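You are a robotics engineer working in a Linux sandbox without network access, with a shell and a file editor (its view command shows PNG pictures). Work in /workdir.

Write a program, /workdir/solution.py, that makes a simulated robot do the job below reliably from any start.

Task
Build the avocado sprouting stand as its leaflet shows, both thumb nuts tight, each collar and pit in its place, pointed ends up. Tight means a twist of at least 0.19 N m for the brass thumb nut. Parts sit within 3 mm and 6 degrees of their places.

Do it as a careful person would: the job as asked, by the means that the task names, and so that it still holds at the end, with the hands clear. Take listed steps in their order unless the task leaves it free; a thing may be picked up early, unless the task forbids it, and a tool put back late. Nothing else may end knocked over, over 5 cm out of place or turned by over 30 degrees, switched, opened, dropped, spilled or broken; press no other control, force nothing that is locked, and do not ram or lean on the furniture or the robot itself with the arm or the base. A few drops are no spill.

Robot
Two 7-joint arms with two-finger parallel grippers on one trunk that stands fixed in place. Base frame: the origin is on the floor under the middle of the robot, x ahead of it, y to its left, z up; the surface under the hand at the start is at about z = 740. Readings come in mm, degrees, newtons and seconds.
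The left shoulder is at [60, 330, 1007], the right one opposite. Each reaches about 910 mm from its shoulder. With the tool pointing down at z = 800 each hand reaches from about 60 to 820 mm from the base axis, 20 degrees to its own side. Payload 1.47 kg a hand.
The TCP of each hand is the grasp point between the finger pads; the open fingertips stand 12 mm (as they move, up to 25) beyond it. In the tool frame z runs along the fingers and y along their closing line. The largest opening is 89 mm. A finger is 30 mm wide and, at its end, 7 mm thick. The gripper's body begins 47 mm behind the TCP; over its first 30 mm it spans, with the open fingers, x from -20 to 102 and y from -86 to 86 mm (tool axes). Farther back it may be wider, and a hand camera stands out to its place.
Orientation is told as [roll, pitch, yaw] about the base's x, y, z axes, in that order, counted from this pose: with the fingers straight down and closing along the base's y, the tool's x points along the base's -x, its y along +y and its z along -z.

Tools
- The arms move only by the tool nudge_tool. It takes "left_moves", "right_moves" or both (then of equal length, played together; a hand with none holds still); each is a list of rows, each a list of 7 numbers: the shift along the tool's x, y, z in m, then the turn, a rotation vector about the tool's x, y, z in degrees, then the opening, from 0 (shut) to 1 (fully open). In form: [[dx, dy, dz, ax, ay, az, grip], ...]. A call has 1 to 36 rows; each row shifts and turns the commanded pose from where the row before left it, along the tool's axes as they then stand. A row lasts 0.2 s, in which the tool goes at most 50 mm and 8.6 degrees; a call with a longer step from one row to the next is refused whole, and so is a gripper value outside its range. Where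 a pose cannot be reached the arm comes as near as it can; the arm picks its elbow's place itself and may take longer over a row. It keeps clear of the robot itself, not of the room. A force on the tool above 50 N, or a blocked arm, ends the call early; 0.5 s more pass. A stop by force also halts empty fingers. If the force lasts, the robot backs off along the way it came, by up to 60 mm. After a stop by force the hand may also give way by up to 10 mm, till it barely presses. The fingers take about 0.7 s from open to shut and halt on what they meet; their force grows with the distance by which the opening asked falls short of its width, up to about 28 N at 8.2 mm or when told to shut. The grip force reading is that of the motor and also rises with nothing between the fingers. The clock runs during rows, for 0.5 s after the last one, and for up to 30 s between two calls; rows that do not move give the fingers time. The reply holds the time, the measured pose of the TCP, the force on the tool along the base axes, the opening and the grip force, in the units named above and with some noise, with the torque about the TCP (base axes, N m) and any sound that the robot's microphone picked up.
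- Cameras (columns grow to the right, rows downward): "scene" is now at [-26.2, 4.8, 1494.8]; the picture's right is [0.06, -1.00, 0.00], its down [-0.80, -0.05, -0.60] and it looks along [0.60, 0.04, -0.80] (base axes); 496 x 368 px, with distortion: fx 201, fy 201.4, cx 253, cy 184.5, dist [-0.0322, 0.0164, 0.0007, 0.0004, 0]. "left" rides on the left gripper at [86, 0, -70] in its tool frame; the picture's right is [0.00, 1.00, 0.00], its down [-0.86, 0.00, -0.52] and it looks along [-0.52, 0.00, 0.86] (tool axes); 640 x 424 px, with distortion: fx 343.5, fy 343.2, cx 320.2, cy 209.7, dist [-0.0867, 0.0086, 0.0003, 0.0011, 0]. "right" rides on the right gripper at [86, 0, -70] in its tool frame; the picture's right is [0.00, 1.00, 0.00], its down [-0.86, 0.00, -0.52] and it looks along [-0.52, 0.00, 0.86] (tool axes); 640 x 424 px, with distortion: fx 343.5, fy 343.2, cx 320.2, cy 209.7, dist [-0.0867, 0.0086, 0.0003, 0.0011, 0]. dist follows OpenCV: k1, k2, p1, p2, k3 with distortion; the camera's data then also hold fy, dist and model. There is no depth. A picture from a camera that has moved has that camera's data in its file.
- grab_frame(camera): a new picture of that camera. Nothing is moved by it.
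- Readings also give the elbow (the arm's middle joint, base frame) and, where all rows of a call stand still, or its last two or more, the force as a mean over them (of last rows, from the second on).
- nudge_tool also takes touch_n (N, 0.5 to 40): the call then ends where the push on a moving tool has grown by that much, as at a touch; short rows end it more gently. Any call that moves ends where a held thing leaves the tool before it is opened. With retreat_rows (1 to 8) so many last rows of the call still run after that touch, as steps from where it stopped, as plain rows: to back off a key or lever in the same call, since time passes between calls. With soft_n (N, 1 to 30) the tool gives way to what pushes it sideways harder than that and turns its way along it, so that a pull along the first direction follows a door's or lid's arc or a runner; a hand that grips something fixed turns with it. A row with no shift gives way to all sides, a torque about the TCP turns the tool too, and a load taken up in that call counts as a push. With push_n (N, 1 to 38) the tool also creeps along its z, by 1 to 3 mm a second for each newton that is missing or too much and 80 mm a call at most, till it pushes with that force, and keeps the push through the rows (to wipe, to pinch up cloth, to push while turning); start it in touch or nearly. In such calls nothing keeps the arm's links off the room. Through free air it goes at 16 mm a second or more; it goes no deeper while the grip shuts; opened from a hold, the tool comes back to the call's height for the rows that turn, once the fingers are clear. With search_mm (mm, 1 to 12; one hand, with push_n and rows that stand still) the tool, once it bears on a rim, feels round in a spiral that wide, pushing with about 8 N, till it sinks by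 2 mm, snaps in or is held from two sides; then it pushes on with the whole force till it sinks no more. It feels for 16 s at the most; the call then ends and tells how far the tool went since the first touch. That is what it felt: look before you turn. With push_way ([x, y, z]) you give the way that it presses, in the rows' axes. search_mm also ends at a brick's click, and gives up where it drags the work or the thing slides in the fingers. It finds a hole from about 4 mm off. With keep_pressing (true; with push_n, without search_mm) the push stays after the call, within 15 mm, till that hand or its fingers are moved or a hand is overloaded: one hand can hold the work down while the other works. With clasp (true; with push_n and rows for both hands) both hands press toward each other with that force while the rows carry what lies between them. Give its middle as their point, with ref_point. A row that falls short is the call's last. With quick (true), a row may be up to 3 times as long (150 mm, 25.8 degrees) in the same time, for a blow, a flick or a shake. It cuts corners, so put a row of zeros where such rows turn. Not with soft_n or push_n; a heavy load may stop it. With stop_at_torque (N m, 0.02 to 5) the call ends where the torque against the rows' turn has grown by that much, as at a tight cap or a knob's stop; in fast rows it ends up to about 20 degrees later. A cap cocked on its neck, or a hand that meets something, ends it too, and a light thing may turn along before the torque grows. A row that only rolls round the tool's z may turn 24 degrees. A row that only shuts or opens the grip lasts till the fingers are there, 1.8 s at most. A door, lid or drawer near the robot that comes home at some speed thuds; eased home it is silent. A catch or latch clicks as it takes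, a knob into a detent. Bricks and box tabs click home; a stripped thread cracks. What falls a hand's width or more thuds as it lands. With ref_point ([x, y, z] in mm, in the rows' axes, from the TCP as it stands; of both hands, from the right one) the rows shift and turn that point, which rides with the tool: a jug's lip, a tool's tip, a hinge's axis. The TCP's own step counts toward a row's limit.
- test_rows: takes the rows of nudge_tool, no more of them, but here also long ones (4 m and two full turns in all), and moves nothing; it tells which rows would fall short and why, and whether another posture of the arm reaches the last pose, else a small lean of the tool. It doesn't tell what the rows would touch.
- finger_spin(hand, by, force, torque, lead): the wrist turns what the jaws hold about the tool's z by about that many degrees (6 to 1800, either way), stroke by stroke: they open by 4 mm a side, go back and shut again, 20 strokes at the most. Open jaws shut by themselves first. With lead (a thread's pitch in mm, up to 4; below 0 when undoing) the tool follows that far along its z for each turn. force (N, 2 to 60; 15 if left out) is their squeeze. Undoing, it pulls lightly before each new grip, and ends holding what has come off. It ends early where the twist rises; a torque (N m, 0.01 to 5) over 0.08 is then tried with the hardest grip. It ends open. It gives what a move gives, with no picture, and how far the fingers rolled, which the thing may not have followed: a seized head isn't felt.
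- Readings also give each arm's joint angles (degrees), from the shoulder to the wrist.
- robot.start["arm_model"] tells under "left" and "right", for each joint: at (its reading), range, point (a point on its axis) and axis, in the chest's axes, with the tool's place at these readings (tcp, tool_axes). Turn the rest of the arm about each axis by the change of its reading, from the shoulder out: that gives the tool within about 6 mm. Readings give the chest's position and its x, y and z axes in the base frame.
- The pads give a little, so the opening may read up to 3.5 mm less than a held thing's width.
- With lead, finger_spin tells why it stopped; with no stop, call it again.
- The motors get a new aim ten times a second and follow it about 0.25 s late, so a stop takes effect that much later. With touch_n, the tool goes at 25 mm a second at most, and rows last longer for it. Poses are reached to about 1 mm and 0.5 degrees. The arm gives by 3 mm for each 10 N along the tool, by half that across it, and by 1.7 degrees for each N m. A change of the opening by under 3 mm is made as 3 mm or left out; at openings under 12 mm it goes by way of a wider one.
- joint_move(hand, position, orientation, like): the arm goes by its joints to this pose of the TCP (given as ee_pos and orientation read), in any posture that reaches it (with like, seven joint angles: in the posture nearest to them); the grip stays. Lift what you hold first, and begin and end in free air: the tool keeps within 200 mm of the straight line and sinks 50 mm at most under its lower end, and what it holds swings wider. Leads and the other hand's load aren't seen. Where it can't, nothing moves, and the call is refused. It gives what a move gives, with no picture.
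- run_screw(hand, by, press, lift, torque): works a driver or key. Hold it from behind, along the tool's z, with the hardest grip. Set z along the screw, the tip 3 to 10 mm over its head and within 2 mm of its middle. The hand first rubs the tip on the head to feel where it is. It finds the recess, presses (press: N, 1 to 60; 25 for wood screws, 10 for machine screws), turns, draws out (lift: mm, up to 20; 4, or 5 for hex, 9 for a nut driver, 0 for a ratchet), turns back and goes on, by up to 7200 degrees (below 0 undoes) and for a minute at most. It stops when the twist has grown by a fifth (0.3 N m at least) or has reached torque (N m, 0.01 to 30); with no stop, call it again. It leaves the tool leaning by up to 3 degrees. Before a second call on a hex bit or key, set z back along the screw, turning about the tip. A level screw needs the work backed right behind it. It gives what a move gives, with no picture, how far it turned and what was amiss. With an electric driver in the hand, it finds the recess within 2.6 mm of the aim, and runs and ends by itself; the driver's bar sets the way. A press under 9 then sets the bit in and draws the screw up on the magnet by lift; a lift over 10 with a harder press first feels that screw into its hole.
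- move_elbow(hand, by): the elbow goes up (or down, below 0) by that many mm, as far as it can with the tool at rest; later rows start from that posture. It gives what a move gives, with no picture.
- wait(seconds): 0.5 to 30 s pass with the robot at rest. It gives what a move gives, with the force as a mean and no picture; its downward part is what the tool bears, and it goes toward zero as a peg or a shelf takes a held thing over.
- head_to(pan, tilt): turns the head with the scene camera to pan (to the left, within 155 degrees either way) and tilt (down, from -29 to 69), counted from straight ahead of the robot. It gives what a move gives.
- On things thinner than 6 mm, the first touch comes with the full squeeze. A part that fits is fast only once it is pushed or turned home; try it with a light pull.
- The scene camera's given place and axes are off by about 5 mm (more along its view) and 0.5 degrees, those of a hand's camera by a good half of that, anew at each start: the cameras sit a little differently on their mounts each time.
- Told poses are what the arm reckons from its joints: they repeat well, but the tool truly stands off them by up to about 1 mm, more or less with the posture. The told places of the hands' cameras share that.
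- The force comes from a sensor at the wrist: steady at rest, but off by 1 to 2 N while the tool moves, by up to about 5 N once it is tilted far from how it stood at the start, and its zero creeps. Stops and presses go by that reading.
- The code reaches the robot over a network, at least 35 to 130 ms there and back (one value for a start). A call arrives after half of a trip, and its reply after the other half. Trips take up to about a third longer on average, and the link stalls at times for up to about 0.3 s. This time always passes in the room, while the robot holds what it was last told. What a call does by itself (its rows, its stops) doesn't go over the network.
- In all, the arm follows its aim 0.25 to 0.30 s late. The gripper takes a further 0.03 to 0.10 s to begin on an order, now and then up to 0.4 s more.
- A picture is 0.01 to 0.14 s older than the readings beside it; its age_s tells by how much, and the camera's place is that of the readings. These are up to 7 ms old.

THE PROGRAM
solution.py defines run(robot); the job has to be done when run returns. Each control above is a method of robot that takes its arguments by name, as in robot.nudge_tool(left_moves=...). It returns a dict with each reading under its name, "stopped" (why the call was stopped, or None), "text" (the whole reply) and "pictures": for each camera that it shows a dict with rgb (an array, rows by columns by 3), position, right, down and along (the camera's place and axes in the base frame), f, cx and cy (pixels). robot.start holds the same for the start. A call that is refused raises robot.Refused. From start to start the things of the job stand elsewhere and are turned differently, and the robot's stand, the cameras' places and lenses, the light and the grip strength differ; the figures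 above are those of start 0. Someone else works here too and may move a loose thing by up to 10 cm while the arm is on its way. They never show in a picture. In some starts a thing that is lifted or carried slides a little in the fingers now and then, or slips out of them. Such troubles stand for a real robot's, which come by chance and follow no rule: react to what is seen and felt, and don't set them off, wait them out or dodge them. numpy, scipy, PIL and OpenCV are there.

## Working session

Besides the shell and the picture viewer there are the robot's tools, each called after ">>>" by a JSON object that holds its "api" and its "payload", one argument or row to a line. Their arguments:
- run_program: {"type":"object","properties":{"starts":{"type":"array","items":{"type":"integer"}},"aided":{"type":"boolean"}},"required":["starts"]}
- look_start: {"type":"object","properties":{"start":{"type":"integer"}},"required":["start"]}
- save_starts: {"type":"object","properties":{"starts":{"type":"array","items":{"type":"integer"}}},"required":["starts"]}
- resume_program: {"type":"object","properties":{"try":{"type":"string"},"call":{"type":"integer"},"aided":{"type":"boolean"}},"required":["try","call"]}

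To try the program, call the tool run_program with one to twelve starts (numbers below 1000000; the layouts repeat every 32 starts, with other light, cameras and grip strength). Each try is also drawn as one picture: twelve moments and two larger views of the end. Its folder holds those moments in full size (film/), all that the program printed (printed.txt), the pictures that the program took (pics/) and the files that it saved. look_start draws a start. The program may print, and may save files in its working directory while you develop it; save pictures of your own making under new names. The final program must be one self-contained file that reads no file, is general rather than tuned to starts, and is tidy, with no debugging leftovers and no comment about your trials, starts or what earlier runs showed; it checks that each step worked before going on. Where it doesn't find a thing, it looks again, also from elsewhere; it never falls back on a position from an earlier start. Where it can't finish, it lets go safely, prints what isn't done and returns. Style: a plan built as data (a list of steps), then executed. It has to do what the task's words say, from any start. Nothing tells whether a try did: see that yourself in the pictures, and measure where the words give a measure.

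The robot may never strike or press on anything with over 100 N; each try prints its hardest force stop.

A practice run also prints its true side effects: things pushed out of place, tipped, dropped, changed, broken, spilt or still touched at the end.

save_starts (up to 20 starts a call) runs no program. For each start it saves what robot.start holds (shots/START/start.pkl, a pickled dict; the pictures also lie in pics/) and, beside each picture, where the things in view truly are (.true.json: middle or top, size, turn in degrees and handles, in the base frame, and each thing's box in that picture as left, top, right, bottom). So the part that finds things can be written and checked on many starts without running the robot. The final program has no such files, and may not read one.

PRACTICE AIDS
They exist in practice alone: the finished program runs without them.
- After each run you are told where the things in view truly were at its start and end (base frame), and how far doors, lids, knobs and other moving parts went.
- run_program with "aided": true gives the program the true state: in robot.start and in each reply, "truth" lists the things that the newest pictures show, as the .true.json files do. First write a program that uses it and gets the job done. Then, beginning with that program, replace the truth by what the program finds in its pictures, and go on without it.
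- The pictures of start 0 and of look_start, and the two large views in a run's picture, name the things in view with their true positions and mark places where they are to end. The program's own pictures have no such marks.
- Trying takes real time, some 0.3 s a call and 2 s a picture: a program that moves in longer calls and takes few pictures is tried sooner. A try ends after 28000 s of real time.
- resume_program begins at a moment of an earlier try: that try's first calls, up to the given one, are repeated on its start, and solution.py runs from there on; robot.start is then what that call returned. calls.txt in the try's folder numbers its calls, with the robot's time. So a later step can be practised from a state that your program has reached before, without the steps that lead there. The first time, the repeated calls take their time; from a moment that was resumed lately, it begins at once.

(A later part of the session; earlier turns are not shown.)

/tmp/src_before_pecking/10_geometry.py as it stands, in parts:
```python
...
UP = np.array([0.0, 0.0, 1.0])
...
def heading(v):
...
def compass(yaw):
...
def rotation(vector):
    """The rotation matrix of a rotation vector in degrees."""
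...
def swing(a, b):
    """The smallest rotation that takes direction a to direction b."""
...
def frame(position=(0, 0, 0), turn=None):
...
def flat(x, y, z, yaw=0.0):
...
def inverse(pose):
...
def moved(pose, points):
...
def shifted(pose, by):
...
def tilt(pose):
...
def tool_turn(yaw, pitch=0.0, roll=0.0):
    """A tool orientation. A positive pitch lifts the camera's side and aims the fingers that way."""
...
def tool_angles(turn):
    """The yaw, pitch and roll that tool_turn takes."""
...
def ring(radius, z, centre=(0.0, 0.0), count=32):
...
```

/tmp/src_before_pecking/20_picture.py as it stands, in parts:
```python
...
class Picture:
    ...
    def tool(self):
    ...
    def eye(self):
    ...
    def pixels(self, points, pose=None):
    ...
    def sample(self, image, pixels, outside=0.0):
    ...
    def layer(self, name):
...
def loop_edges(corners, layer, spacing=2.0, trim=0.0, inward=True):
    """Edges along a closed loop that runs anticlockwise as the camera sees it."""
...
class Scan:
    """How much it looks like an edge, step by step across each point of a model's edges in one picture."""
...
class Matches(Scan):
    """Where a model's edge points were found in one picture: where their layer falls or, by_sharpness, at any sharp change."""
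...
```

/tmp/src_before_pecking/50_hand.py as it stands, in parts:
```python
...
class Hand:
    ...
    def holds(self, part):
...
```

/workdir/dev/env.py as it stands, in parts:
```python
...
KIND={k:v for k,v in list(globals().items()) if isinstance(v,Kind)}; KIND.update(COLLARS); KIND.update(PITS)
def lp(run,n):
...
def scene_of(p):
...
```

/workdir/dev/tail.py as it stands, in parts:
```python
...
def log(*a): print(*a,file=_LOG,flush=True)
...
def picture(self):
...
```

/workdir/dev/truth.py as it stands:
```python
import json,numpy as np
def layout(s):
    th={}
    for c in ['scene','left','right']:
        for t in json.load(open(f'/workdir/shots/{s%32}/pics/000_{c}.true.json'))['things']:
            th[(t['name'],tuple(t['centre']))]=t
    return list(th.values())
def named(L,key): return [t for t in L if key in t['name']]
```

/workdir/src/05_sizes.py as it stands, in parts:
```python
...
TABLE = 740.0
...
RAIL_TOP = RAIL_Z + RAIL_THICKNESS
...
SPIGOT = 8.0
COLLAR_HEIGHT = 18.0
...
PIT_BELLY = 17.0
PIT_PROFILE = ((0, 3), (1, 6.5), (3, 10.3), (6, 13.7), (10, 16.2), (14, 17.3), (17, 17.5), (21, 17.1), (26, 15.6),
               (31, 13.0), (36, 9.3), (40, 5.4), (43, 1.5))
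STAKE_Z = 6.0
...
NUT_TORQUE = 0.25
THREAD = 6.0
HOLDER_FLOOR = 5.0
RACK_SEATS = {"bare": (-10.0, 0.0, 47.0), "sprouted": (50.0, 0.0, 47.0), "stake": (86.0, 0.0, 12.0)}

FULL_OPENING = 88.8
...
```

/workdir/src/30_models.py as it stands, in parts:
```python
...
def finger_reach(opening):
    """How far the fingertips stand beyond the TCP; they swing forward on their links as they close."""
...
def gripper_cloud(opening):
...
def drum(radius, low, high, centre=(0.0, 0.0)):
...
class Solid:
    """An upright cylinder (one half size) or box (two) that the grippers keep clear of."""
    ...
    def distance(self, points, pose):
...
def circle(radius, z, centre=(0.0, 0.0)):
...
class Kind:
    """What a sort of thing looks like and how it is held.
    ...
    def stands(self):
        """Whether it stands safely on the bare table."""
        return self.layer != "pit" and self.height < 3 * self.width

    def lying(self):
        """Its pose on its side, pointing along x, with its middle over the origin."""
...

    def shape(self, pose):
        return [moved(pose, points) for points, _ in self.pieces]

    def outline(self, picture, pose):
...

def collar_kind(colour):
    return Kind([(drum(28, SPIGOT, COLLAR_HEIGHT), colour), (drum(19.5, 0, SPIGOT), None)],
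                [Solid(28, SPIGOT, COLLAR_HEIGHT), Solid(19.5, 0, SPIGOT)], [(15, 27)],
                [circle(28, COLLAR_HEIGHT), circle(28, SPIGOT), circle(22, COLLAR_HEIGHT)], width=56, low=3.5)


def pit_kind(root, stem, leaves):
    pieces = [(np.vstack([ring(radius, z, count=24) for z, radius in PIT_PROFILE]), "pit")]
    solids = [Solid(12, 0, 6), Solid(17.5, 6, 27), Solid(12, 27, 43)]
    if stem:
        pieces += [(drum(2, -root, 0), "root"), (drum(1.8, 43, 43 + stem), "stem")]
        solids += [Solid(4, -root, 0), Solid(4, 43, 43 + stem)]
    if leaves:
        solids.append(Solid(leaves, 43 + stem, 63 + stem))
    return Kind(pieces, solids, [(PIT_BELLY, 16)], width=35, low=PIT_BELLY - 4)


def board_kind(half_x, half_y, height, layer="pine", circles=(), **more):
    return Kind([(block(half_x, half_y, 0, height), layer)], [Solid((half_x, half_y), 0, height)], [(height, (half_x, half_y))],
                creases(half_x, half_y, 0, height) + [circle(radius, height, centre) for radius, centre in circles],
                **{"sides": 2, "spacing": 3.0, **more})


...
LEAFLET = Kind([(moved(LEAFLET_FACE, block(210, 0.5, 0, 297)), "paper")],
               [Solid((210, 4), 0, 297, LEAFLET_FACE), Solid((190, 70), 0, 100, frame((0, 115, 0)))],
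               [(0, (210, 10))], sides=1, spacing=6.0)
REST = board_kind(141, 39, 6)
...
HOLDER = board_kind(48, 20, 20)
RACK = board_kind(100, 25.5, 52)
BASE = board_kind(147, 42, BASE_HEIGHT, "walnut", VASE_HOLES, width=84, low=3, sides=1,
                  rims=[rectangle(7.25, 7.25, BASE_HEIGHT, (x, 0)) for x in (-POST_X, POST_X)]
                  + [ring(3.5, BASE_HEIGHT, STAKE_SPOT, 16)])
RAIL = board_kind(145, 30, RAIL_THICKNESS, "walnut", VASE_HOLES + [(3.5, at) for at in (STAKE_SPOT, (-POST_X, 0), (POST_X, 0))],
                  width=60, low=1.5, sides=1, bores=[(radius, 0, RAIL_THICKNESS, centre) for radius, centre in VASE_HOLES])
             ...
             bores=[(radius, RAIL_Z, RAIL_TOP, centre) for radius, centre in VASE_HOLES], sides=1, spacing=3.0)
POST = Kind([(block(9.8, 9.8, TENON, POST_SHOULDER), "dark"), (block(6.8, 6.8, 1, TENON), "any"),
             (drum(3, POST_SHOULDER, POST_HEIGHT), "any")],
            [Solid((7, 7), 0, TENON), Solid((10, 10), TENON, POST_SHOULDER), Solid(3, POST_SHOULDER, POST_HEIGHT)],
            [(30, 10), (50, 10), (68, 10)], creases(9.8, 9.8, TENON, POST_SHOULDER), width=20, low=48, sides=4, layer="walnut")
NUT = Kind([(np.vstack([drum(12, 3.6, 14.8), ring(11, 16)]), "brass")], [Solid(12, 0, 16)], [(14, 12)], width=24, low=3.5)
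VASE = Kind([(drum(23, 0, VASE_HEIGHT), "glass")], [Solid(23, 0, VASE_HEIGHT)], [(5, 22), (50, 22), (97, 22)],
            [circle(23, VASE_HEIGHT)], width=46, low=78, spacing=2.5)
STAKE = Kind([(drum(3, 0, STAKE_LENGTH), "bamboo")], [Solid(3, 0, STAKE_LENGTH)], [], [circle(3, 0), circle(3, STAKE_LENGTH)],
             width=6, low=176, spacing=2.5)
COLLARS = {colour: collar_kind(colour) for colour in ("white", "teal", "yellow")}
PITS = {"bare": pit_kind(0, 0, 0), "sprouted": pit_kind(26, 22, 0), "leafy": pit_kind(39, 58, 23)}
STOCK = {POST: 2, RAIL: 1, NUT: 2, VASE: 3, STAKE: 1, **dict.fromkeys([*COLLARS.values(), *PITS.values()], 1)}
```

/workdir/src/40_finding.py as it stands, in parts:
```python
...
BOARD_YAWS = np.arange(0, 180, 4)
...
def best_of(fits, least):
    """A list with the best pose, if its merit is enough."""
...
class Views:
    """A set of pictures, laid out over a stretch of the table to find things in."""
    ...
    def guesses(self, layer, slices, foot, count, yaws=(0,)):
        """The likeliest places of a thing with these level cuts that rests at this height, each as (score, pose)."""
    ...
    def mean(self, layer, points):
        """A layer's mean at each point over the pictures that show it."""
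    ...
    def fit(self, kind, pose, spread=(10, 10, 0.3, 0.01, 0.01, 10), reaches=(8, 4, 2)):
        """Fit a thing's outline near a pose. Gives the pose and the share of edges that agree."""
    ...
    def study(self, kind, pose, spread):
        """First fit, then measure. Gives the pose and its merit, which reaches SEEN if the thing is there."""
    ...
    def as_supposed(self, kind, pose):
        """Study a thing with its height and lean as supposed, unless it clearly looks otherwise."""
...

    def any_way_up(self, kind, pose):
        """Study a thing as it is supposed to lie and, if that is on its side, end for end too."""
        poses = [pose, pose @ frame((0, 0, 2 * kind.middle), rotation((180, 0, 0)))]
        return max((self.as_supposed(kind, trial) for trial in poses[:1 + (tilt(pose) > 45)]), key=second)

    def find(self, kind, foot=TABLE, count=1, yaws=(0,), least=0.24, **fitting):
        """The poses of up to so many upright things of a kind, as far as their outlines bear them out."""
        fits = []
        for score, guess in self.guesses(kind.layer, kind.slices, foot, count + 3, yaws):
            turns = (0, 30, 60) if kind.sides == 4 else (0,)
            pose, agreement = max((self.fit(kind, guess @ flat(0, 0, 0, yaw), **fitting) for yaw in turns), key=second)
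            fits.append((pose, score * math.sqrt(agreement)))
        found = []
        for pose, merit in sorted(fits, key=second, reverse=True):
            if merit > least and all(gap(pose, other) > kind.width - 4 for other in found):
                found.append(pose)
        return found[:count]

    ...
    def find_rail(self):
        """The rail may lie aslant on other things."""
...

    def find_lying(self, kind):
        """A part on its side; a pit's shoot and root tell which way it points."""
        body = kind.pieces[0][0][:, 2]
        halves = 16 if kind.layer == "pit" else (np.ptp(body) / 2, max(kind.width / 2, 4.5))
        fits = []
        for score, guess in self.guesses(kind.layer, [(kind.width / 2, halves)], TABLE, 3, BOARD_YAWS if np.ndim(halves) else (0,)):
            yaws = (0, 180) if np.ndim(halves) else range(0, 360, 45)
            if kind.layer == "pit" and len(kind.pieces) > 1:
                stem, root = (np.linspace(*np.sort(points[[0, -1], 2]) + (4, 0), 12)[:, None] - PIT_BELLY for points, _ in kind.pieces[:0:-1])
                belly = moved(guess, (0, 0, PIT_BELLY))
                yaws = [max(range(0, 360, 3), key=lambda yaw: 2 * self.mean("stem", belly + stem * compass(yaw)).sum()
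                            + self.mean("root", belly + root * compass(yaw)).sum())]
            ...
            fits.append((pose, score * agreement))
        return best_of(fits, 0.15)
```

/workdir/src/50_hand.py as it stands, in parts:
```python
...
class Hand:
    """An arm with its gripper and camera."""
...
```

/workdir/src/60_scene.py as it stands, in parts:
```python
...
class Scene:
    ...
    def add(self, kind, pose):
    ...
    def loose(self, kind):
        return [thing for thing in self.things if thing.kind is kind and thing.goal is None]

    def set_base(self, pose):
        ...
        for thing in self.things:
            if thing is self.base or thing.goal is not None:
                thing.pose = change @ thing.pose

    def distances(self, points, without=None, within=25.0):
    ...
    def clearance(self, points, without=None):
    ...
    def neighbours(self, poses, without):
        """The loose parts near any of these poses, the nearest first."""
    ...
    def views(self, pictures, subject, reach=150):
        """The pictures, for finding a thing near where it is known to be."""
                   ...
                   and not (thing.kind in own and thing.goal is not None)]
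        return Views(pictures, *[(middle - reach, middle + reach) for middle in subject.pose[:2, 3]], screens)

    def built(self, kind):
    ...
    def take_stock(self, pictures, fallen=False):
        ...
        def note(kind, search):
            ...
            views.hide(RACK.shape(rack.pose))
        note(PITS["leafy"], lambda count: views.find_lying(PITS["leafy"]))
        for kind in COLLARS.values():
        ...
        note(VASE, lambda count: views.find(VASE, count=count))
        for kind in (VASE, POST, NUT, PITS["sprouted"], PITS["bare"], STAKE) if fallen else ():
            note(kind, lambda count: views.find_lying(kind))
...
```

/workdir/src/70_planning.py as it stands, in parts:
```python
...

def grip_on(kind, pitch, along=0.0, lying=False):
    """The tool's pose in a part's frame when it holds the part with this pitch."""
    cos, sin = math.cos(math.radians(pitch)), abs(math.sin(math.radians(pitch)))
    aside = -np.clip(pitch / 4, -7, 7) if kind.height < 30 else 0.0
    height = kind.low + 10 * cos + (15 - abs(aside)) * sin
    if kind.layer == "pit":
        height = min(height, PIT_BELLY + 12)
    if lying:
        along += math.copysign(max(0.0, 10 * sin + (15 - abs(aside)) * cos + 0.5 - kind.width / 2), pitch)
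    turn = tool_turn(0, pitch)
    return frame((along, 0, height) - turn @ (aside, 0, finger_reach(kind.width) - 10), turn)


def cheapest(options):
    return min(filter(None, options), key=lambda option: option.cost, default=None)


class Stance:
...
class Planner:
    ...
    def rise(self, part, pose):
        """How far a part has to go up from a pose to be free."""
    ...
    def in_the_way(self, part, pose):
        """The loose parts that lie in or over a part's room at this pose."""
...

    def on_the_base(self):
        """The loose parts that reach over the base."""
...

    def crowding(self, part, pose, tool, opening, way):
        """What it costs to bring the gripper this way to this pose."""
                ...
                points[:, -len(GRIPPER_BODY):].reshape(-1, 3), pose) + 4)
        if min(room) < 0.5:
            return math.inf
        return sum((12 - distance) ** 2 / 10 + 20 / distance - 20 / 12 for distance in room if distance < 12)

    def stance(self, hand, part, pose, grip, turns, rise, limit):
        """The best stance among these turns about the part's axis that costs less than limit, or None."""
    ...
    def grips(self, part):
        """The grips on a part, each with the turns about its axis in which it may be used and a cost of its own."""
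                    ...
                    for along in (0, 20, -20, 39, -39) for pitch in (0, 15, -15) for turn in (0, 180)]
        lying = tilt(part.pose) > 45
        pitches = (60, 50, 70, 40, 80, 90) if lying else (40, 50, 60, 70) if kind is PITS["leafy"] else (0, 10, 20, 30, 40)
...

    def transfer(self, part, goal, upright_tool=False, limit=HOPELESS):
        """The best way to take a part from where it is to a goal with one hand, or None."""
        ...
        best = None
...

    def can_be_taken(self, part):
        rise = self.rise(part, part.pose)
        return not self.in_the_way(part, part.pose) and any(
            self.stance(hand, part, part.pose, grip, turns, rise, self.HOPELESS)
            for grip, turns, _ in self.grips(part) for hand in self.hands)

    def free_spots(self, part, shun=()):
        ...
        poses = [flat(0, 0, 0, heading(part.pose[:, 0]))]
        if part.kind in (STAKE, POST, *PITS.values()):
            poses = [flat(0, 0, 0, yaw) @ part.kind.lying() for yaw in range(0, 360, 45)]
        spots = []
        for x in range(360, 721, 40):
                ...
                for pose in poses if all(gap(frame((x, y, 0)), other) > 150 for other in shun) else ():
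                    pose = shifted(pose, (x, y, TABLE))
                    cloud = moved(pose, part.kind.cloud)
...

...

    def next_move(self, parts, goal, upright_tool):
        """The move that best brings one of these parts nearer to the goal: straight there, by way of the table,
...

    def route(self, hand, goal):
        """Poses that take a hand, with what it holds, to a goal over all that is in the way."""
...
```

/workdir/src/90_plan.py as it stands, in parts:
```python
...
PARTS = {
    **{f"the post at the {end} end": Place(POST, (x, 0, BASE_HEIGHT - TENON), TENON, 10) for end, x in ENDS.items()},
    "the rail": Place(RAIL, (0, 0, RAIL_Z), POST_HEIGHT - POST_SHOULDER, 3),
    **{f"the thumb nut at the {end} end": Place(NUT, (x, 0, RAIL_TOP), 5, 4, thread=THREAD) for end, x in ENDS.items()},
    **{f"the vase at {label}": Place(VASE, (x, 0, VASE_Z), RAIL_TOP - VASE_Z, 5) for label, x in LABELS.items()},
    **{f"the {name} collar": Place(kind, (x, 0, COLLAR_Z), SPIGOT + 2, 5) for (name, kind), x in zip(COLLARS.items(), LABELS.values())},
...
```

View /workdir/pics/m.png

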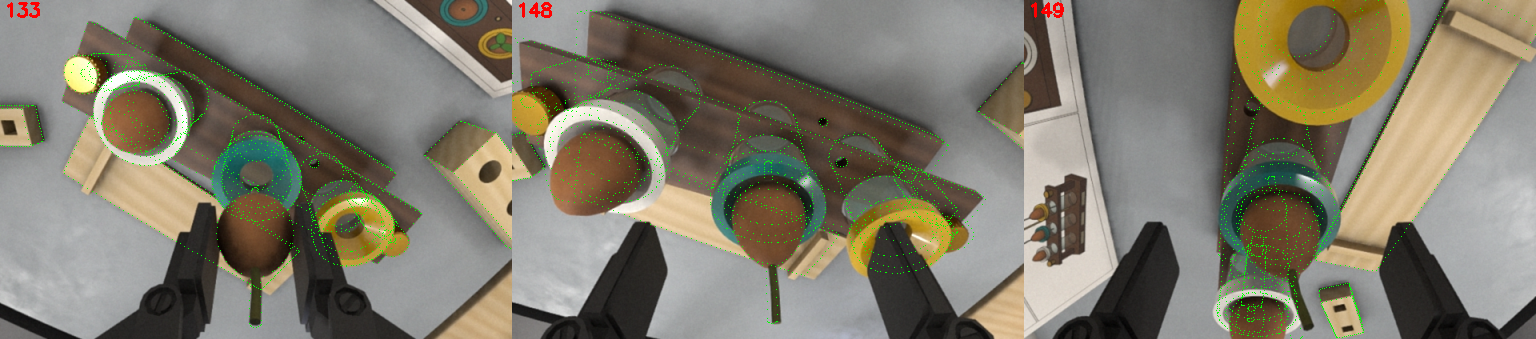

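```bash
cd /workdir && cat > dev/t_geo.py <<'E'
exec(open('/workdir/dev/env.py').read())
for n in (100,125,133,144,149):
    T=[t[1] for t in lp('014_start71',n).things if t[0]=='BASE'][0]; print(n,'base scale error %.1e'%np.abs(T[:3,:3].T@T[:3,:3]-np.eye(3)).max(),end='; ')
print()
def sharp(p,T,r,z):
    e=circle(r,z) if r>8 else loop_edges(ring(r,z,count=48),'any',5.)
    s=Scan(p,T,[e],2); m=len(s.steps)//2; return s.slope[s.usable[:,m],m]
def circles(P,T,rs,zs,top=6):
    G=np.array([[np.mean(np.sqrt(np.concatenate([sharp(p,T,r,z) for p in P]))) for z in zs] for r in rs])
    pk=np.argwhere((G==ndimage.maximum_filter(G,5)))
    print(sorted([(round(float(G[i,j]),2),float(round(rs[i],2)),float(round(zs[j],2))) for i,j in pk])[::-1][:top])
import re
L=open('/workdir/runs/014_start67/log.txt').read(); ns=eval(re.search(r'study yellow p(\[\d+, \d+, \d+\])',L).group(1)); P=[lp('014_start67',n) for n in ns]
S=scene_of(P[0]); t=[t for t in S.things if t.name=='yellow'][0]; T,_=S.views(P,t).study(t.kind,t.pose,(3,3,.02,.02,.02,4))
print('collar'); circles(P,T,np.arange(7,30,.25),np.arange(-1,21,.5))
P=[lp('014_start64',n) for n in (43,44,45)]; T=flat(511.6,269.2,740); print('nut upside down'); circles(P,T,np.arange(2,14,.2),np.arange(-1,19,.4))
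P=[lp('014_start64',n) for n in (102,103,104)]; T=flat(642.1,-187.8,740); print('nut'); circles(P,T,np.arange(6,14,.2),np.arange(-1,19,.4),4)
E
python dev/t_geo.py; grep -h "study leafy p\[.*," runs/014_start67/log.txt | cut -c1-120 | head -3;  python dev/crop.py 014_start67 4 85 370 22:361,16,758 23 24 109:645,12,885 -o
```

```text
100 base scale error 1.1e-08; 125 base scale error 2.2e-04; 133 base scale error 2.0e-03; 144 base scale error 5.2e-02; 149 base scale error 1.5e-01; 
collar
[(3.78, 11.0, 7.0), (3.75, 28.25, 17.0), (2.77, 22.0, 17.0), (2.36, 28.25, 8.5), (2.3, 9.25, 2.5), (2.17, 7.75, 0.0)]
nut upside down
[(5.95, 3.6, 16.6), (3.91, 12.2, 12.6), (3.52, 6.0, 12.6), (3.28, 8.6, 17.8), (3.28, 2.8, 7.0), (3.12, 7.0, 10.6)]
nut
[(4.06, 11.0, 15.8), (3.45, 12.2, 14.2), (2.24, 13.0, 6.2), (1.82, 6.0, 3.4)]
    study leafy p[21, 22, 23] ag1.35 at[361.1  16.2 757.5] d[ 0.4  0.2 -0. ] r[0.  0.  0.5]
    study leafy p[21, 22, 23] ag1.58 at[361.2  16.2 757.8] d[ 0.4  0.2 -0. ] r[1.6 0.  0.1]
    study leafy p[21, 22, 23] ag0.65 at[361.6 -19.8 757.5] d[ 0.6 -1.8 -0. ] r[0.  0.  0.6]
```

View /workdir/pics/m.png

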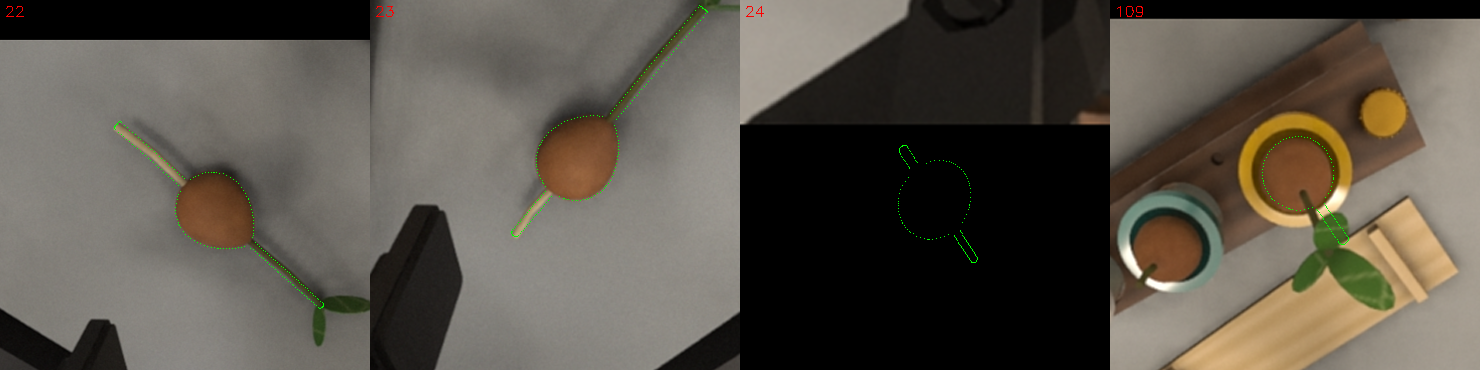

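```bash
cd /workdir && cat > dev/t_egg.py <<'E'
exec(open('/workdir/dev/env.py').read())
EGG=Kind(PITS['bare'].pieces,PITS['bare'].solids,width=35)
bins=[0,2,5,9,14,20,26,31,36,40,44]
def rep(tag,P,T):
    out=[[] for _ in bins]
    for p in P:
        m=Matches(p,T,EGG.outline(p,T),4,by_sharpness=False); d=np.linalg.norm(moved(T,m.points)-p.eye,axis=1)/p.focal[0]
        c=p.pixels(moved(T,(0,0,17))); sg=np.sign(((m.at-c)*m.normals).sum(1))
        for z,r in zip(m.points[:,2],m.found*d*sg): out[np.searchsorted(bins,z,'right')-1].append(r)
    print(tag,' '.join('%5.1f'%np.median(o) if len(o)>1 else '    .' for o in out[:-1]))
print(' '*22,' '.join('%5d'%b for b in bins))
for run,ns in (('014_start64',(143,148)),('014_start67',(95,100)),('014_start70',(92,97)),('014_start71',(117,133))):
    for n in ns:
        p=lp(run,n); rep(f'{run} {n:3d} {p.held[0][:4]} ',[p],p.tool@p.held[1])
for run,ns in (('014_start67',(21,22,23)),('014_start64',(155,156,157)),('014_start64',(167,168,169))):
    P=[lp(run,n) for n in ns]; S=scene_of(P[0]); t=[t for t in S.things if t.name=='leafy'][0]; T,m=S.views(P,t).study(t.kind,t.pose,(3,3,3,3,3,3)); rep(f'{run} {ns[0]:3d} lying',P,T); print(moved(T,(0,0,17)),tilt(T))
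E
python dev/t_egg.py
```

```text
                           0     2     5     9    14    20    26    31    36    40    44
014_start64 143 bare      .     .     .   0.4   0.4     .   0.1   0.0   0.0     .
014_start64 148 spro      .     .     .   0.4   0.3     .   0.3   0.2   0.3     .
014_start67  95 bare      .     .     .   0.1   0.1     .  -0.4  -0.2     .     .
014_start67 100 spro      .     .     .   0.3   0.2     .   0.1   0.1   0.2     .
014_start70  92 bare      .     .     .   0.7   0.3     .   0.0  -0.1  -0.0     .
014_start70  97 spro      .     .     .   0.1  -0.1     .   0.6   0.6   0.6     .
014_start71 117 bare      .     .     .   0.4   0.4     .   0.1   0.1   0.1     .
014_start71 133 spro      .     .     .   0.1   0.1     .   0.3   0.2  -0.3     .
014_start67  21 lying   0.6   0.3   0.1  -0.0  -0.0  -0.1   0.0   0.1   0.1  -0.6
[361.25  -0.83 757.35] 91.63021244461329
014_start64 155 lying     .   0.2   0.0  -0.7  -5.3  -5.4  -5.2  -2.1   0.0  -2.3
[ 513.33 -258.25  756.73] 92.75761101268498
014_start64 167 lying   0.6   0.4   0.1   0.0   0.0   0.0   0.2   0.0   0.0  -0.6
[ 400.81 -161.6   757.03] 93.9941003962018
```

```bash
cd /workdir && cat > dev/holds.py <<'E'
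import sys,glob,re,numpy as np
for d in sorted(glob.glob(f'/workdir/runs/{sys.argv[1]}*')):
    kind=None; last=None
    for l in open(d+'/log.txt'):
        if 'MOVE' in l: kind=l.split()[1]
        m=re.match(r'\s+hold p(\d+) \((.*)\) ag([\d.]+) \[(.*)\]',l)
        if m:
            v=np.array(m.group(4).split(),float); ag=float(m.group(3))
            if m.group(2).startswith('0.05'): last=(ag,v)
            elif m.group(2).startswith('4'):
                if np.abs(last[1][:3]).max()>1.2 or abs(last[1][4])>2 or ag>last[0]+.06 or last[0]<.5:
                    print(d[-2:],kind,'p'+m.group(1),'sunk %.2f z%.1f r%.1f'%(last[0],last[1][2],last[1][4]),'| any %.2f x%.1f z%.1f r%.1f'%(ag,v[0],v[2],v[4]))
E
python dev/holds.py 014; grep -h -B1 "left the tool" runs/014*/log.txt | grep "#" | grep STOP | sed 's/nudge_ //; s/  */ /g; s/\[ /[/g; s/ q\[.*//; s/the held thing left the tool//' | cut -c1-150
```

```text
64 VASE p113 sunk 0.78 z0.1 r-0.7 | any 0.86 x-0.7 z0.5 r-0.4
64 bare p143 sunk 1.00 z-0.0 r3.0 | any 1.00 x0.9 z-1.0 r1.0
64 sprouted p148 sunk 0.54 z-0.3 r-1.2 | any 0.61 x1.8 z-2.2 r-1.9
67 yellow p90 sunk 0.90 z0.1 r0.1 | any 0.98 x-0.8 z0.8 r-0.5
67 sprouted p100 sunk 0.44 z-0.1 r-1.7 | any 0.71 x2.9 z-3.5 r-3.5
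67 sprouted p101 sunk 0.74 z0.2 r-2.1 | any 0.71 x0.1 z0.0 r-2.2
70 yellow p87 sunk 0.85 z0.1 r0.0 | any 0.98 x-0.6 z0.6 r-0.4
70 bare p92 sunk 0.98 z0.2 r3.9 | any 0.98 x1.2 z-1.2 r1.0
71 VASE p84 sunk 0.69 z0.0 r-0.2 | any 0.82 x-0.9 z1.1 r-0.8
71 teal p107 sunk 0.84 z0.0 r0.1 | any 0.94 x-0.7 z0.6 r-0.3
71 yellow p112 sunk 0.85 z0.0 r0.3 | any 0.94 x-0.8 z0.7 r-0.3
71 bare p117 sunk 0.98 z-0.0 r2.4 | any 0.98 x0.9 z-1.1 r0.4
71 bare p128 sunk 0.90 z0.0 r-1.1 | any 1.00 x1.0 z-0.6 r-3.8
71 sprouted p146 sunk 0.49 z-1.0 r-2.0 | any 0.44 x0.9 z-1.8 r-3.1
 #105 t197 l n13 p[586.8 227.4 882.8] a[172.5 -0.1 0. ] F[0. -0.5 -0.4] w14.0 STOP row 11: 
 #219 t579 r n11 p[426. 27. 883.4] a[-137.9 -0.1 0.2] F[-0.7 -0.7 -0.4] w13.6 STOP row 4: 
 #522 t1294 r n32 p[401.6 -184.7 976.8] a[-90.5 51.1 0.1] F[0.5 -0.4 1.3] w24.8 STOP row 6: 
 #402 t1002 r n6 p[645.3 1.5 922.6] a[118.4 -36.4 -9.9] F[1.5 -1. 2.2] w23.8 STOP row 4:  
```

```bash
cd /workdir
python - <<'E'
def sub(f,a,b,n=1):
    s=open(f).read(); assert s.count(a)>=1,(f,a); open(f,'w').write(s.replace(a,b,n))
def cut(f,a,b,new):
    s=open(f).read(); i=s.index(a); j=s.index(b,i) if b else len(s); open(f,'w').write(s[:i]+new+s[j:])
sub('src/05_sizes.py','((0, 3), (1, 6.5), (3, 10.3), (6, 13.7), (10, 16.2), (14, 17.3), (17, 17.5), (21, 17.1), (26, 15.6),\n               (31, 13.0), (36, 9.3), (40, 5.4), (43, 1.5))',
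 '((-0.4, 3), (0.7, 6.6), (2.9, 10.5), (6, 13.8), (10, 16.3), (14, 17.4), (17, 17.6), (21, 17.2), (26, 15.7),\n               (31, 13.1), (36, 9.4), (40, 5.3), (42.7, 1.5))')
f='src/30_models.py'
cut(f,'def collar_kind','def board_kind','''def collar_kind(colour):
    return Kind([(drum(28, SPIGOT, COLLAR_HEIGHT), colour), (drum(19.5, 0, SPIGOT), None)],
                [Solid(28, SPIGOT, COLLAR_HEIGHT), Solid(19.5, 0, SPIGOT)], [(15, 27)],
                [circle(28, COLLAR_HEIGHT), circle(28, SPIGOT), circle(22, COLLAR_HEIGHT), circle(19.5, 0), circle(11, 0)],
                width=56, low=3.5)


def pit_kind(root, stem, leaves):
    """Root and shoot grow crooked, so only their nearer halves count as its outline."""
    pieces = [(np.vstack([ring(radius, z, count=24) for z, radius in PIT_PROFILE]), "pit")]
    solids = [Solid(12, 0, 6), Solid(17.5, 6, 27), Solid(12, 27, 43)]
    if stem:
        pieces += [(drum(2, -root / 2, 0), "root"), (drum(1.8, 43, 43 + stem / 2), "stem"),
                   (drum(2, -root, -root / 2), None), (drum(1.8, 43 + stem / 2, 43 + stem), None)]
        solids += [Solid(4, -root, 0), Solid(4, 43, 43 + stem)]
    if leaves:
        pieces.append((drum(leaves / 2, 43 + stem, 58 + stem), None))
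        solids.append(Solid(leaves, 43 + stem, 63 + stem))
    return Kind(pieces, solids, [(PIT_BELLY, 16)], width=35)


''')
cut(f,'NUT = Kind','VASE = Kind','''NUT = Kind([(np.vstack([drum(12, 3.8, 14.6), ring(11, 16)]), "brass"), (drum(7.3, 0, 4), None)], [Solid(12, 3.8, 16), Solid(7.3, 0, 4)],
           [(12, 12)], [circle(11, 16), circle(3.5, 0)], width=24, low=3.5)
''')
sub(f,'pit_kind(26, 22, 0)','pit_kind(26, 24, 0)')
sub(f,'''    def shape(self''','''    def reversed(self, pose):
        """The pose with the thing turned end for end in the same room."""
        return pose @ frame((0, 0, 2 * self.middle), rotation((0, 180, 0)))

    def shape(self''')
# finding
f='src/40_finding.py'
cut(f,'    def any_way_up','    def find(self','')
cut(f,'    def find_lying',None,'''    def lying_poses(self, kind):
        """Where a part may be lying on its side, each as (pose, merit); a pit's shoot and root tell which way it points."""
        pit = kind.layer == "pit"
        halves = 16 if pit else (np.ptp(kind.pieces[0][0][:, 2]) / 2, max(kind.width / 2, 4.5))
        fits = []
        for score, guess in self.guesses(kind.layer, [(kind.width / 2, halves)], TABLE, 3, (0,) if pit else BOARD_YAWS):
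            yaws = range(0, 360, 45) if pit else (0, 180)
            if len(kind.solids) > 3:
                belly = moved(guess, (0, 0, PIT_BELLY))
                root, stem = (np.linspace(*np.sort(solid.corners[[0, -1], 2]), 12)[2:, None] - PIT_BELLY for solid in kind.solids[3:5])
                yaws = [max(range(0, 360, 3), key=lambda yaw: 2 * self.mean("stem", belly + stem * compass(yaw)).sum()
                            + self.mean("root", belly + root * compass(yaw)).sum())]
            pose, agreement = max((self.fit(kind, guess @ flat(0, 0, 0, yaw) @ kind.lying(), (10, 10, 3, 8, 8, 8)) for yaw in yaws), key=second)
            fits.append((pose, score * agreement))
        return fits

    def which_way(self, kind, pose):
        """How much better a part's ends look at this pose than they would if it were reversed."""
        ends = moved(pose, [ring(2, z, count=6) for z in (0, kind.height)])
        if kind is NUT:
            up = [(picture.eye - ends[0, 0]) @ pose[:3, 2] > 0 for picture in self.pictures]
            holes = [np.mean(p.sample(p.layer("black"), p.pixels(ends[int(top)]))) for p, top in zip(self.pictures, up)]
            return float(np.mean([(0.3 - hole) * (1 if top else -1) for hole, top in zip(holes, up)]))
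        return 0.0

    def find_anyhow(self, kind, *supposed):
        """The best of all ways in which a part may have come to rest, as (pose, merit)."""
        poses = list(supposed)
        if kind is RAIL:
            poses += self.find_rail()
        else:
            poses += best_of(self.lying_poses(kind), 0.1)
            poses += self.find(kind, least=0.15) if kind.stands or kind is POST else []
        fits = [(np.eye(4), 0.0)]
        for pose in poses:
            ways = [pose] if kind is RAIL or tilt(pose) < 45 < kind.height else [pose, kind.reversed(pose)]
            if len(ways) == 2 and tilt(pose) < 45:
                ways[1] = shifted(ways[1], (kind.height - 2 * kind.middle) * UP)
            ways = [self.study(kind, way, (3, 3, 0.3, 0.3, 0.3, 4)) for way in ways]
            fits.append(self.as_supposed(kind, max(ways, key=lambda way: way[1] + self.which_way(kind, way[0]))[0]))
        return max(fits, key=second)
''')
# scene
f='src/60_scene.py'
sub(f,'''            if thing is self.base or thing.goal is not None:
                thing.pose = change @ thing.pose
''','''            if thing.goal is not None:
                thing.pose = change @ thing.pose
        self.base.pose = pose

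    @contextlib.contextmanager
    def filled(self, places):
        """The scene as it will be once these places are filled."""
        things, self.things = self.things, list(self.things)
        for place in places:
            for part in self.loose(place.kind)[:1]:
                self.things.remove(part)
            self.add(place.kind, self.base.pose @ place.goal).goal = place.goal
        try:
            yield
        finally:
            self.things = things
''')
sub(f,'views.find_lying(PITS["leafy"]))','best_of(views.lying_poses(PITS["leafy"]), 0.2))')
cut(f,'        for kind in (VASE, POST, NUT, PITS','        return [thing for','''        for kind in STOCK if fallen else ():
            note(kind, lambda count: best_of([views.find_anyhow(kind)], 0.6))
''')
sub(f,'''        return Views(pictures, *[(middle - reach, middle + reach) for middle in subject.pose[:2, 3]], screens)
''','''        return Views(pictures, *[(middle - reach, middle + reach) for middle in subject.pose[:2, 3]], screens)
''')
# planning
f='src/70_planning.py'
cut(f,'def grip_on','def cheapest','''def grip_on(kind, pitch, along=0.0, lying=False):
    """The tool's pose in a part's frame when it holds the part with this pitch."""
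    cos, sin = math.cos(math.radians(pitch)), abs(math.sin(math.radians(pitch)))
    aside = -np.clip(pitch / 4, -7, 7) if kind.height < 30 else 0.0
    if lying:
        along += math.copysign(max(0.0, 10 * sin + 15 * cos + 0.5 - kind.width / 2), pitch)
    turn = tool_turn(0, pitch)
    return frame((along, 0, kind.low + 10 * cos + (15 - abs(aside)) * sin) - turn @ (aside, 0, finger_reach(kind.width) - 10), turn)


def pinch_on(kind, pitch, aside, inset):
    """Like grip_on, with the part's middle this far from the pads' centre line and from their end."""
    turn = tool_turn(0, pitch)
    return frame((0, 0, kind.middle) - turn @ (aside, 0, finger_reach(kind.width) - 1.5 - inset), turn)


''')
cut(f,'    def on_the_base','    def crowding','')
sub(f,'''        if min(room) < 0.5:
            return math.inf
''','''        if min(room) < 0.5 or self.scene.clearance(moved(tool, gripper_cloud(round(part.kind.width))), part) < -0.6:
            return math.inf
''')
cut(f,'        lying = tilt(part.pose) > 45','    def transfer','''        lean = tilt(part.pose)
        turns = range(0, 360, 90 if kind.sides else 10 if 45 < lean < 135 else 15)
        if kind.layer == "pit":
            pitches = (60, 50, 70, 40, 80) if lean > 45 else (40, 50, 60, 70) if kind is PITS["leafy"] else (0, 10, 20, 30, 40)
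            return [(pinch_on(kind, pitch, -np.sign(pitch) * (15 - inset), inset), turns, cost)
                    for inset, cost in ((2.7, 0), (1.2, 20), (-0.3, 50)) for pitch in either_way(pitches)]
        if lean > 45 and kind.height < 30:
            pitches = (150, 145, 125, 120) if lean > 135 else (55, 60, 35, 30)
            return [(pinch_on(kind, pitch, aside, 3.0), turns, abs(aside)) for aside in either_way((0, 4, 8, 11)) for pitch in either_way(pitches)]
        pitches = (0, 10, 20, 30, 40) if lean < 45 else (80, 70, 90) if kind is STAKE else (60, 50, 70, 40, 80)
        return [(grip_on(kind, pitch, lying=lean > 45), turns, 0.0) for pitch in either_way(pitches)]

''')
sub(f,'def cheapest','''def either_way(sizes):
    return [value for size in sizes for value in sorted({size, -size}, reverse=True)]


def cheapest''')
sub(f,'''        if part.kind in (STAKE, POST, *PITS.values()):
            poses = [flat(0, 0, 0, yaw) @ part.kind.lying() for yaw in range(0, 360, 45)]
''','''        if not part.kind.stands or tilt(part.pose) > 135:
            poses = [flat(0, 0, 0, yaw) @ part.kind.lying() for yaw in range(0, 360, 45)]
        lift = TURNING_ROOM if tilt(part.pose) > 45 and part.kind.height < 30 else 0.0
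''')
sub(f,"pose = shifted(pose, (x, y, TABLE))","pose = shifted(pose, (x, y, TABLE + lift))")
cut(f,'    def next_move','    def route','''    def unblocked(self, parts, own_move, places=()):
        """The best move that one of these parts has or, if it has no good one, the move of a part that is in its way."""
        best = cheapest(map(own_move, parts))
        for part in parts if not best or best.cost > 2 * self.EASY else ():
            for other in self.scene.neighbours((part.pose, *places), part)[:4]:
                self.scene.things.remove(other)
                freed = own_move(part)
                self.scene.things.append(other)
                if freed and (not best or freed.cost + 40 < best.cost):
                    best = cheapest([best, self.aside(other, (part.pose, freed.goal, self.scene.base.pose), lambda: freed.cost)])
        return best

    def next_move(self, parts, goal, upright_tool):
        """The move that best brings one of these parts nearer to the goal, straight or by way of the table."""

        def straight(part):
            move = self.transfer(part, goal, upright_tool)
            return move and move.cost

        def own_move(part):
            if tilt(part.pose) > 135:
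                return self.aside(part, onward=lambda: self.EASY / 2 if self.can_be_taken(part) else None)
            move = self.transfer(part, goal, upright_tool)
            if move and move.cost < self.EASY or self.in_the_way(part, goal):
                return move
            return cheapest([move, self.aside(part, onward=lambda: straight(part))])

        return cheapest(self.transfer(part, goal, upright_tool, self.EASY) for part in parts) or self.unblocked(parts, own_move, (goal,))

    def room_making(self, places):
        """A move for a part that the growing stand would hem in, or None."""
        base = self.scene.base
        for part in [thing for thing in self.scene.things if thing.movable]:
            first = next(index for index, place in enumerate(places) if place.kind is part.kind)

            def onward():
                with self.scene.filled(places[:first]):
                    move = self.transfer(part, base.pose @ places[first].goal, part.kind is NUT)
                return move and move.cost

            cloud = moved(part.pose, part.kind.cloud)
            if BASE.solids[0].distance(cloud, base.pose) < 90:
                with self.scene.filled(places[:first]):
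                    free = self.can_be_taken(part) and STAND_ROOM.distance(cloud, base.pose) > 0
                move = not free and self.unblocked([part], lambda thing: self.aside(thing, onward=onward))
                if move:
                    return move
        return None

''')
sub(f,"    def can_be_taken(self, part):\n        rise = self.rise(part, part.pose)\n        return not self.in_the_way(part, part.pose) and any(\n            self.stance(hand, part, part.pose, grip, turns, rise, self.HOPELESS)\n            for grip, turns, _ in self.grips(part) for hand in self.hands)",
"    def can_be_taken(self, part, limit=HOPELESS):\n        rise = self.rise(part, part.pose)\n        return not self.in_the_way(part, part.pose) and any(\n            self.stance(hand, part, part.pose, grip, turns, rise, limit - cost)\n            for grip, turns, cost in self.grips(part) for hand in self.hands)")
sub(f,"free = self.can_be_taken(part) and","free = self.can_be_taken(part, self.EASY) and")
sub('src/30_models.py','POST = Kind(','STAND_ROOM = Solid((147, 36), 0, RAIL_TOP)\nPOST = Kind(')
sub('src/05_sizes.py','THREAD = 6.0\n','THREAD = 6.0\nPIT_DROP = 1.5\nTURNING_ROOM = 10.0\n')
sub('src/30_models.py','self.layer != "pit" and self.height < 3 * self.width','self.layer != "pit" and self.height < 3 * self.width')
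E
cat > dev/t_plan.py <<'E'
# t_plan.py layouts.. : plan whole job on truth scenes (both leafy directions)
exec(open('/workdir/dev/env.py').read())
NAME={id(v):k for k,v in KIND.items()}
class L0:
    reply={f'{h}_{k}':v for h,sg in(('left',1),('right',-1)) for k,v in (('ee_pos',[412,330*sg,1046]),('orientation',[0,31,180]),('gripper_width',88.8))}
def truth_scene(s,sign=0):
    L=layout(s); S=Scene(); S.table=np.array([[235,-590],[1000,-590],[1000,650],[235,650]],np.float32)
    for t in L:
        n=t['name']; x,y,z=t['centre']; F=flat(x,y,TABLE,t['yaw'])
        if n=='sprouting stand base': S.base=S.add(BASE,F)
        elif n=='stand post': S.add(POST,shifted(F,5*UP))
        elif n=='vase rail': S.add(RAIL,shifted(F,(z-744.5+1)*UP))
        elif n=='glass vase': S.add(VASE,F)
        elif 'collar' in n: S.add(COLLARS[n.split()[0]],F)
        elif 'nut' in n: S.add(NUT,F)
        elif n=='rail rest': S.add(REST,F)
        elif n.startswith('bare'):
            R=S.add(RACK,F@frame((10,0,0))).pose
            for k,nm in((PITS['bare'],'bare'),(PITS['sprouted'],'sprouted'),(STAKE,'stake')): S.add(k,R@frame(RACK_SEATS[nm]))
        elif n.startswith('leafy'):
            d=compass(t['yaw']+180*sign); S.add(PITS['leafy'],frame(np.array([x,y,max(z,757.5)])-41*d,swing(UP,d)))
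    P=[p.pose for p in S.loose(POST)]
    if len(P)==2: S.add(HOLDER,flat(*(P[0]+P[1])[:2,3]/2,TABLE,heading(P[1][:3,3]-P[0][:3,3])))
    for y in (0,60,120,180,-60,-120):
        T=flat(798,S.base.pose[1,3]+y,TABLE,-90)
        if S.clearance(moved(T,LEAFLET.cloud)+[0,0,10])>2: S.add(LEAFLET,T); break
    return S
def desc(m): return f"{NAME[id(m.part.kind)][:4]}{'' if m.final else '>T'}:{m.hand.name[0]}{tool_angles(m.pick.tool[:3,:3])[1]:.0f}/{tool_angles(m.place.tool[:3,:3])[1]:.0f}c{m.cost:.0f}"
def do(PL,m):
    h=m.hand; h.aim=shifted(m.pick.tool,PL.rise(m.part,m.part.pose)*UP); h.part=m.part; h.hold=inverse(m.grip); h.asked=m.part.kind.width; L0.reply[h.name+'_gripper_width']=h.asked
    try: PL.route(h,shifted(m.place.tool,PL.rise(m.part,m.goal)*UP)); r=''
    except Trouble: r='NOROUTE'
    h.part=None; m.part.pose=m.goal; return r
def plan(S,first=0,last=99,room=True,verbose=False):
    PL=Planner(S,[Hand(L0,'left',1),Hand(L0,'right',-1)]); out=[]; places=list(PARTS.values()); t0=time.time(); slow=0
    for _ in range(4*room):
        m=PL.room_making(places)
        if not m: break
        out.append('ROOM '+desc(m)+do(PL,m))
    for pl in places[first:last]:
        if not S.loose(pl.kind): out.append('no'+NAME[id(pl.kind)]); S.add(pl.kind,S.base.pose@pl.goal).goal=pl.goal; continue
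        for _ in range(5):
            t1=time.time(); m=PL.next_move(S.loose(pl.kind),S.base.pose@pl.goal,pl.kind is NUT); slow=max(slow,time.time()-t1)
            if not m: out.append('FAIL '+NAME[id(pl.kind)]); p=S.loose(pl.kind)[0]; p.pose=S.base.pose@pl.goal; p.goal=pl.goal; break
            r=do(PL,m)
            if verbose or r or m.cost>45 or not m.final and m.part.kind is not NUT: out.append(desc(m)+r)
            if m.final: m.part.goal=pl.goal; break
            if tilt(m.goal)>45 and m.part.kind.height<30 or m.goal[2,3]>745 and m.part.kind.stands: m.part.pose=shifted(m.goal,-TURNING_ROOM*UP)
        else: out.append('LOOP')
    return ' '.join(out)+' [%.0fs max %.0f]'%(time.time()-t0,slow)
if __name__=='__main__':
  for s in map(int,sys.argv[1:]):
    for sign in (0,1):
        S=truth_scene(s,sign); lf=S.loose(PITS['leafy'])
        if lf and S.clearance(moved(lf[0].pose,lf[0].kind.cloud[:-25])+[0,0,12],lf[0])<-4: continue
        if lf or not sign: print(s,sign,plan(S),flush=True)
E
(python dev/t_plan.py $(seq 0 2 31) > /tmp/p0.txt 2>&1 &) ; timeout 570 python dev/t_plan.py $(seq 1 2 31) > /tmp/p1.txt 2>&1; cat /tmp/p0.txt /tmp/p1.txt | sort -n | cut -c1-170
```

```text
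0 0 FAIL yellow leaf:r-30/60c61 [12s max 9]
0 1 FAIL white leaf:r-30/60c60 [11s max 8]
1 0 FAIL leafy [4s max 1]
1 1 leaf:l20/-70c86 [13s max 9]
2 0 ROOM yell>T:r30/30c60 leaf>T:l10/10c26 leaf:r-30/60c59 [7s max 1]
3 0 ROOM leaf>T:l10/10c128 leaf:r-30/60c58 FAIL STAKE [58s max 46]
3 1 ROOM leaf>T:l10/10c92 leaf:r-30/60c58 FAIL STAKE [72s max 57]
5 0 leaf>T:r-10/-10c83 leaf:r-30/60c58 [20s max 13]
5 1 leaf:r-30/60c62 [17s max 12]
6 1 FAIL leafy [4s max 1]
10 0 FAIL leafy [3s max 1]
10 1 FAIL leafy [3s max 1]
11 0 leaf:r20/-70c67 [17s max 12]
11 1 FAIL RAIL leaf:r-20/70c65 [19s max 14]
12 0 leaf>T:r-10/-10c81 leaf:r-30/60c58 FAIL STAKE [61s max 50]
12 1 leaf:r30/-60c62 FAIL STAKE [68s max 54]
16 0 leaf:r20/-70c72 [16s max 12]
16 1 FAIL leafy [6s max 1]
17 1 FAIL leafy [6s max 1]
19 0 FAIL leafy [6s max 2]
19 1 leaf:r20/-70c73 [17s max 12]
22 1 leaf:r20/-70c71 [15s max 11]
23 0 FAIL yellow leaf:l20/-70c75 FAIL STAKE [103s max 73]
23 1 ROOM leaf>T:r10/10c79 leaf:r30/-60c60 FAIL STAKE [71s max 54]
24 0 leaf:r30/-60c65 [18s max 13]
24 1 leaf:r-30/60c62 [18s max 13]
25 0 ROOM leaf>T:r10/10c82 leaf:r30/-60c59 [11s max 1]
26 0 leaf:r-30/60c57 [7s max 1]
26 1 leaf:r30/-60c59 [6s max 1]
27 0 whit>T:r10/10c53 leaf:r30/-60c62 FAIL STAKE [60s max 47]
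27 1 whit>T:r10/10c53 leaf>T:r-10/-10c81 leaf:r-30/60c58 FAIL STAKE [61s max 46]
28 0 FAIL leafy [6s max 1]
28 1 ROOM leaf>T:r10/10c88 leaf:r-30/60c59 [16s max 1]
29 0 leaf:r20/-70c78 [12s max 8]
30 0 FAIL NUT whit>T:r20/20c38 bare:r40/40c49 spro:r30/30c79 leaf:l30/-60c66 FAIL STAKE [293s max 225]
```

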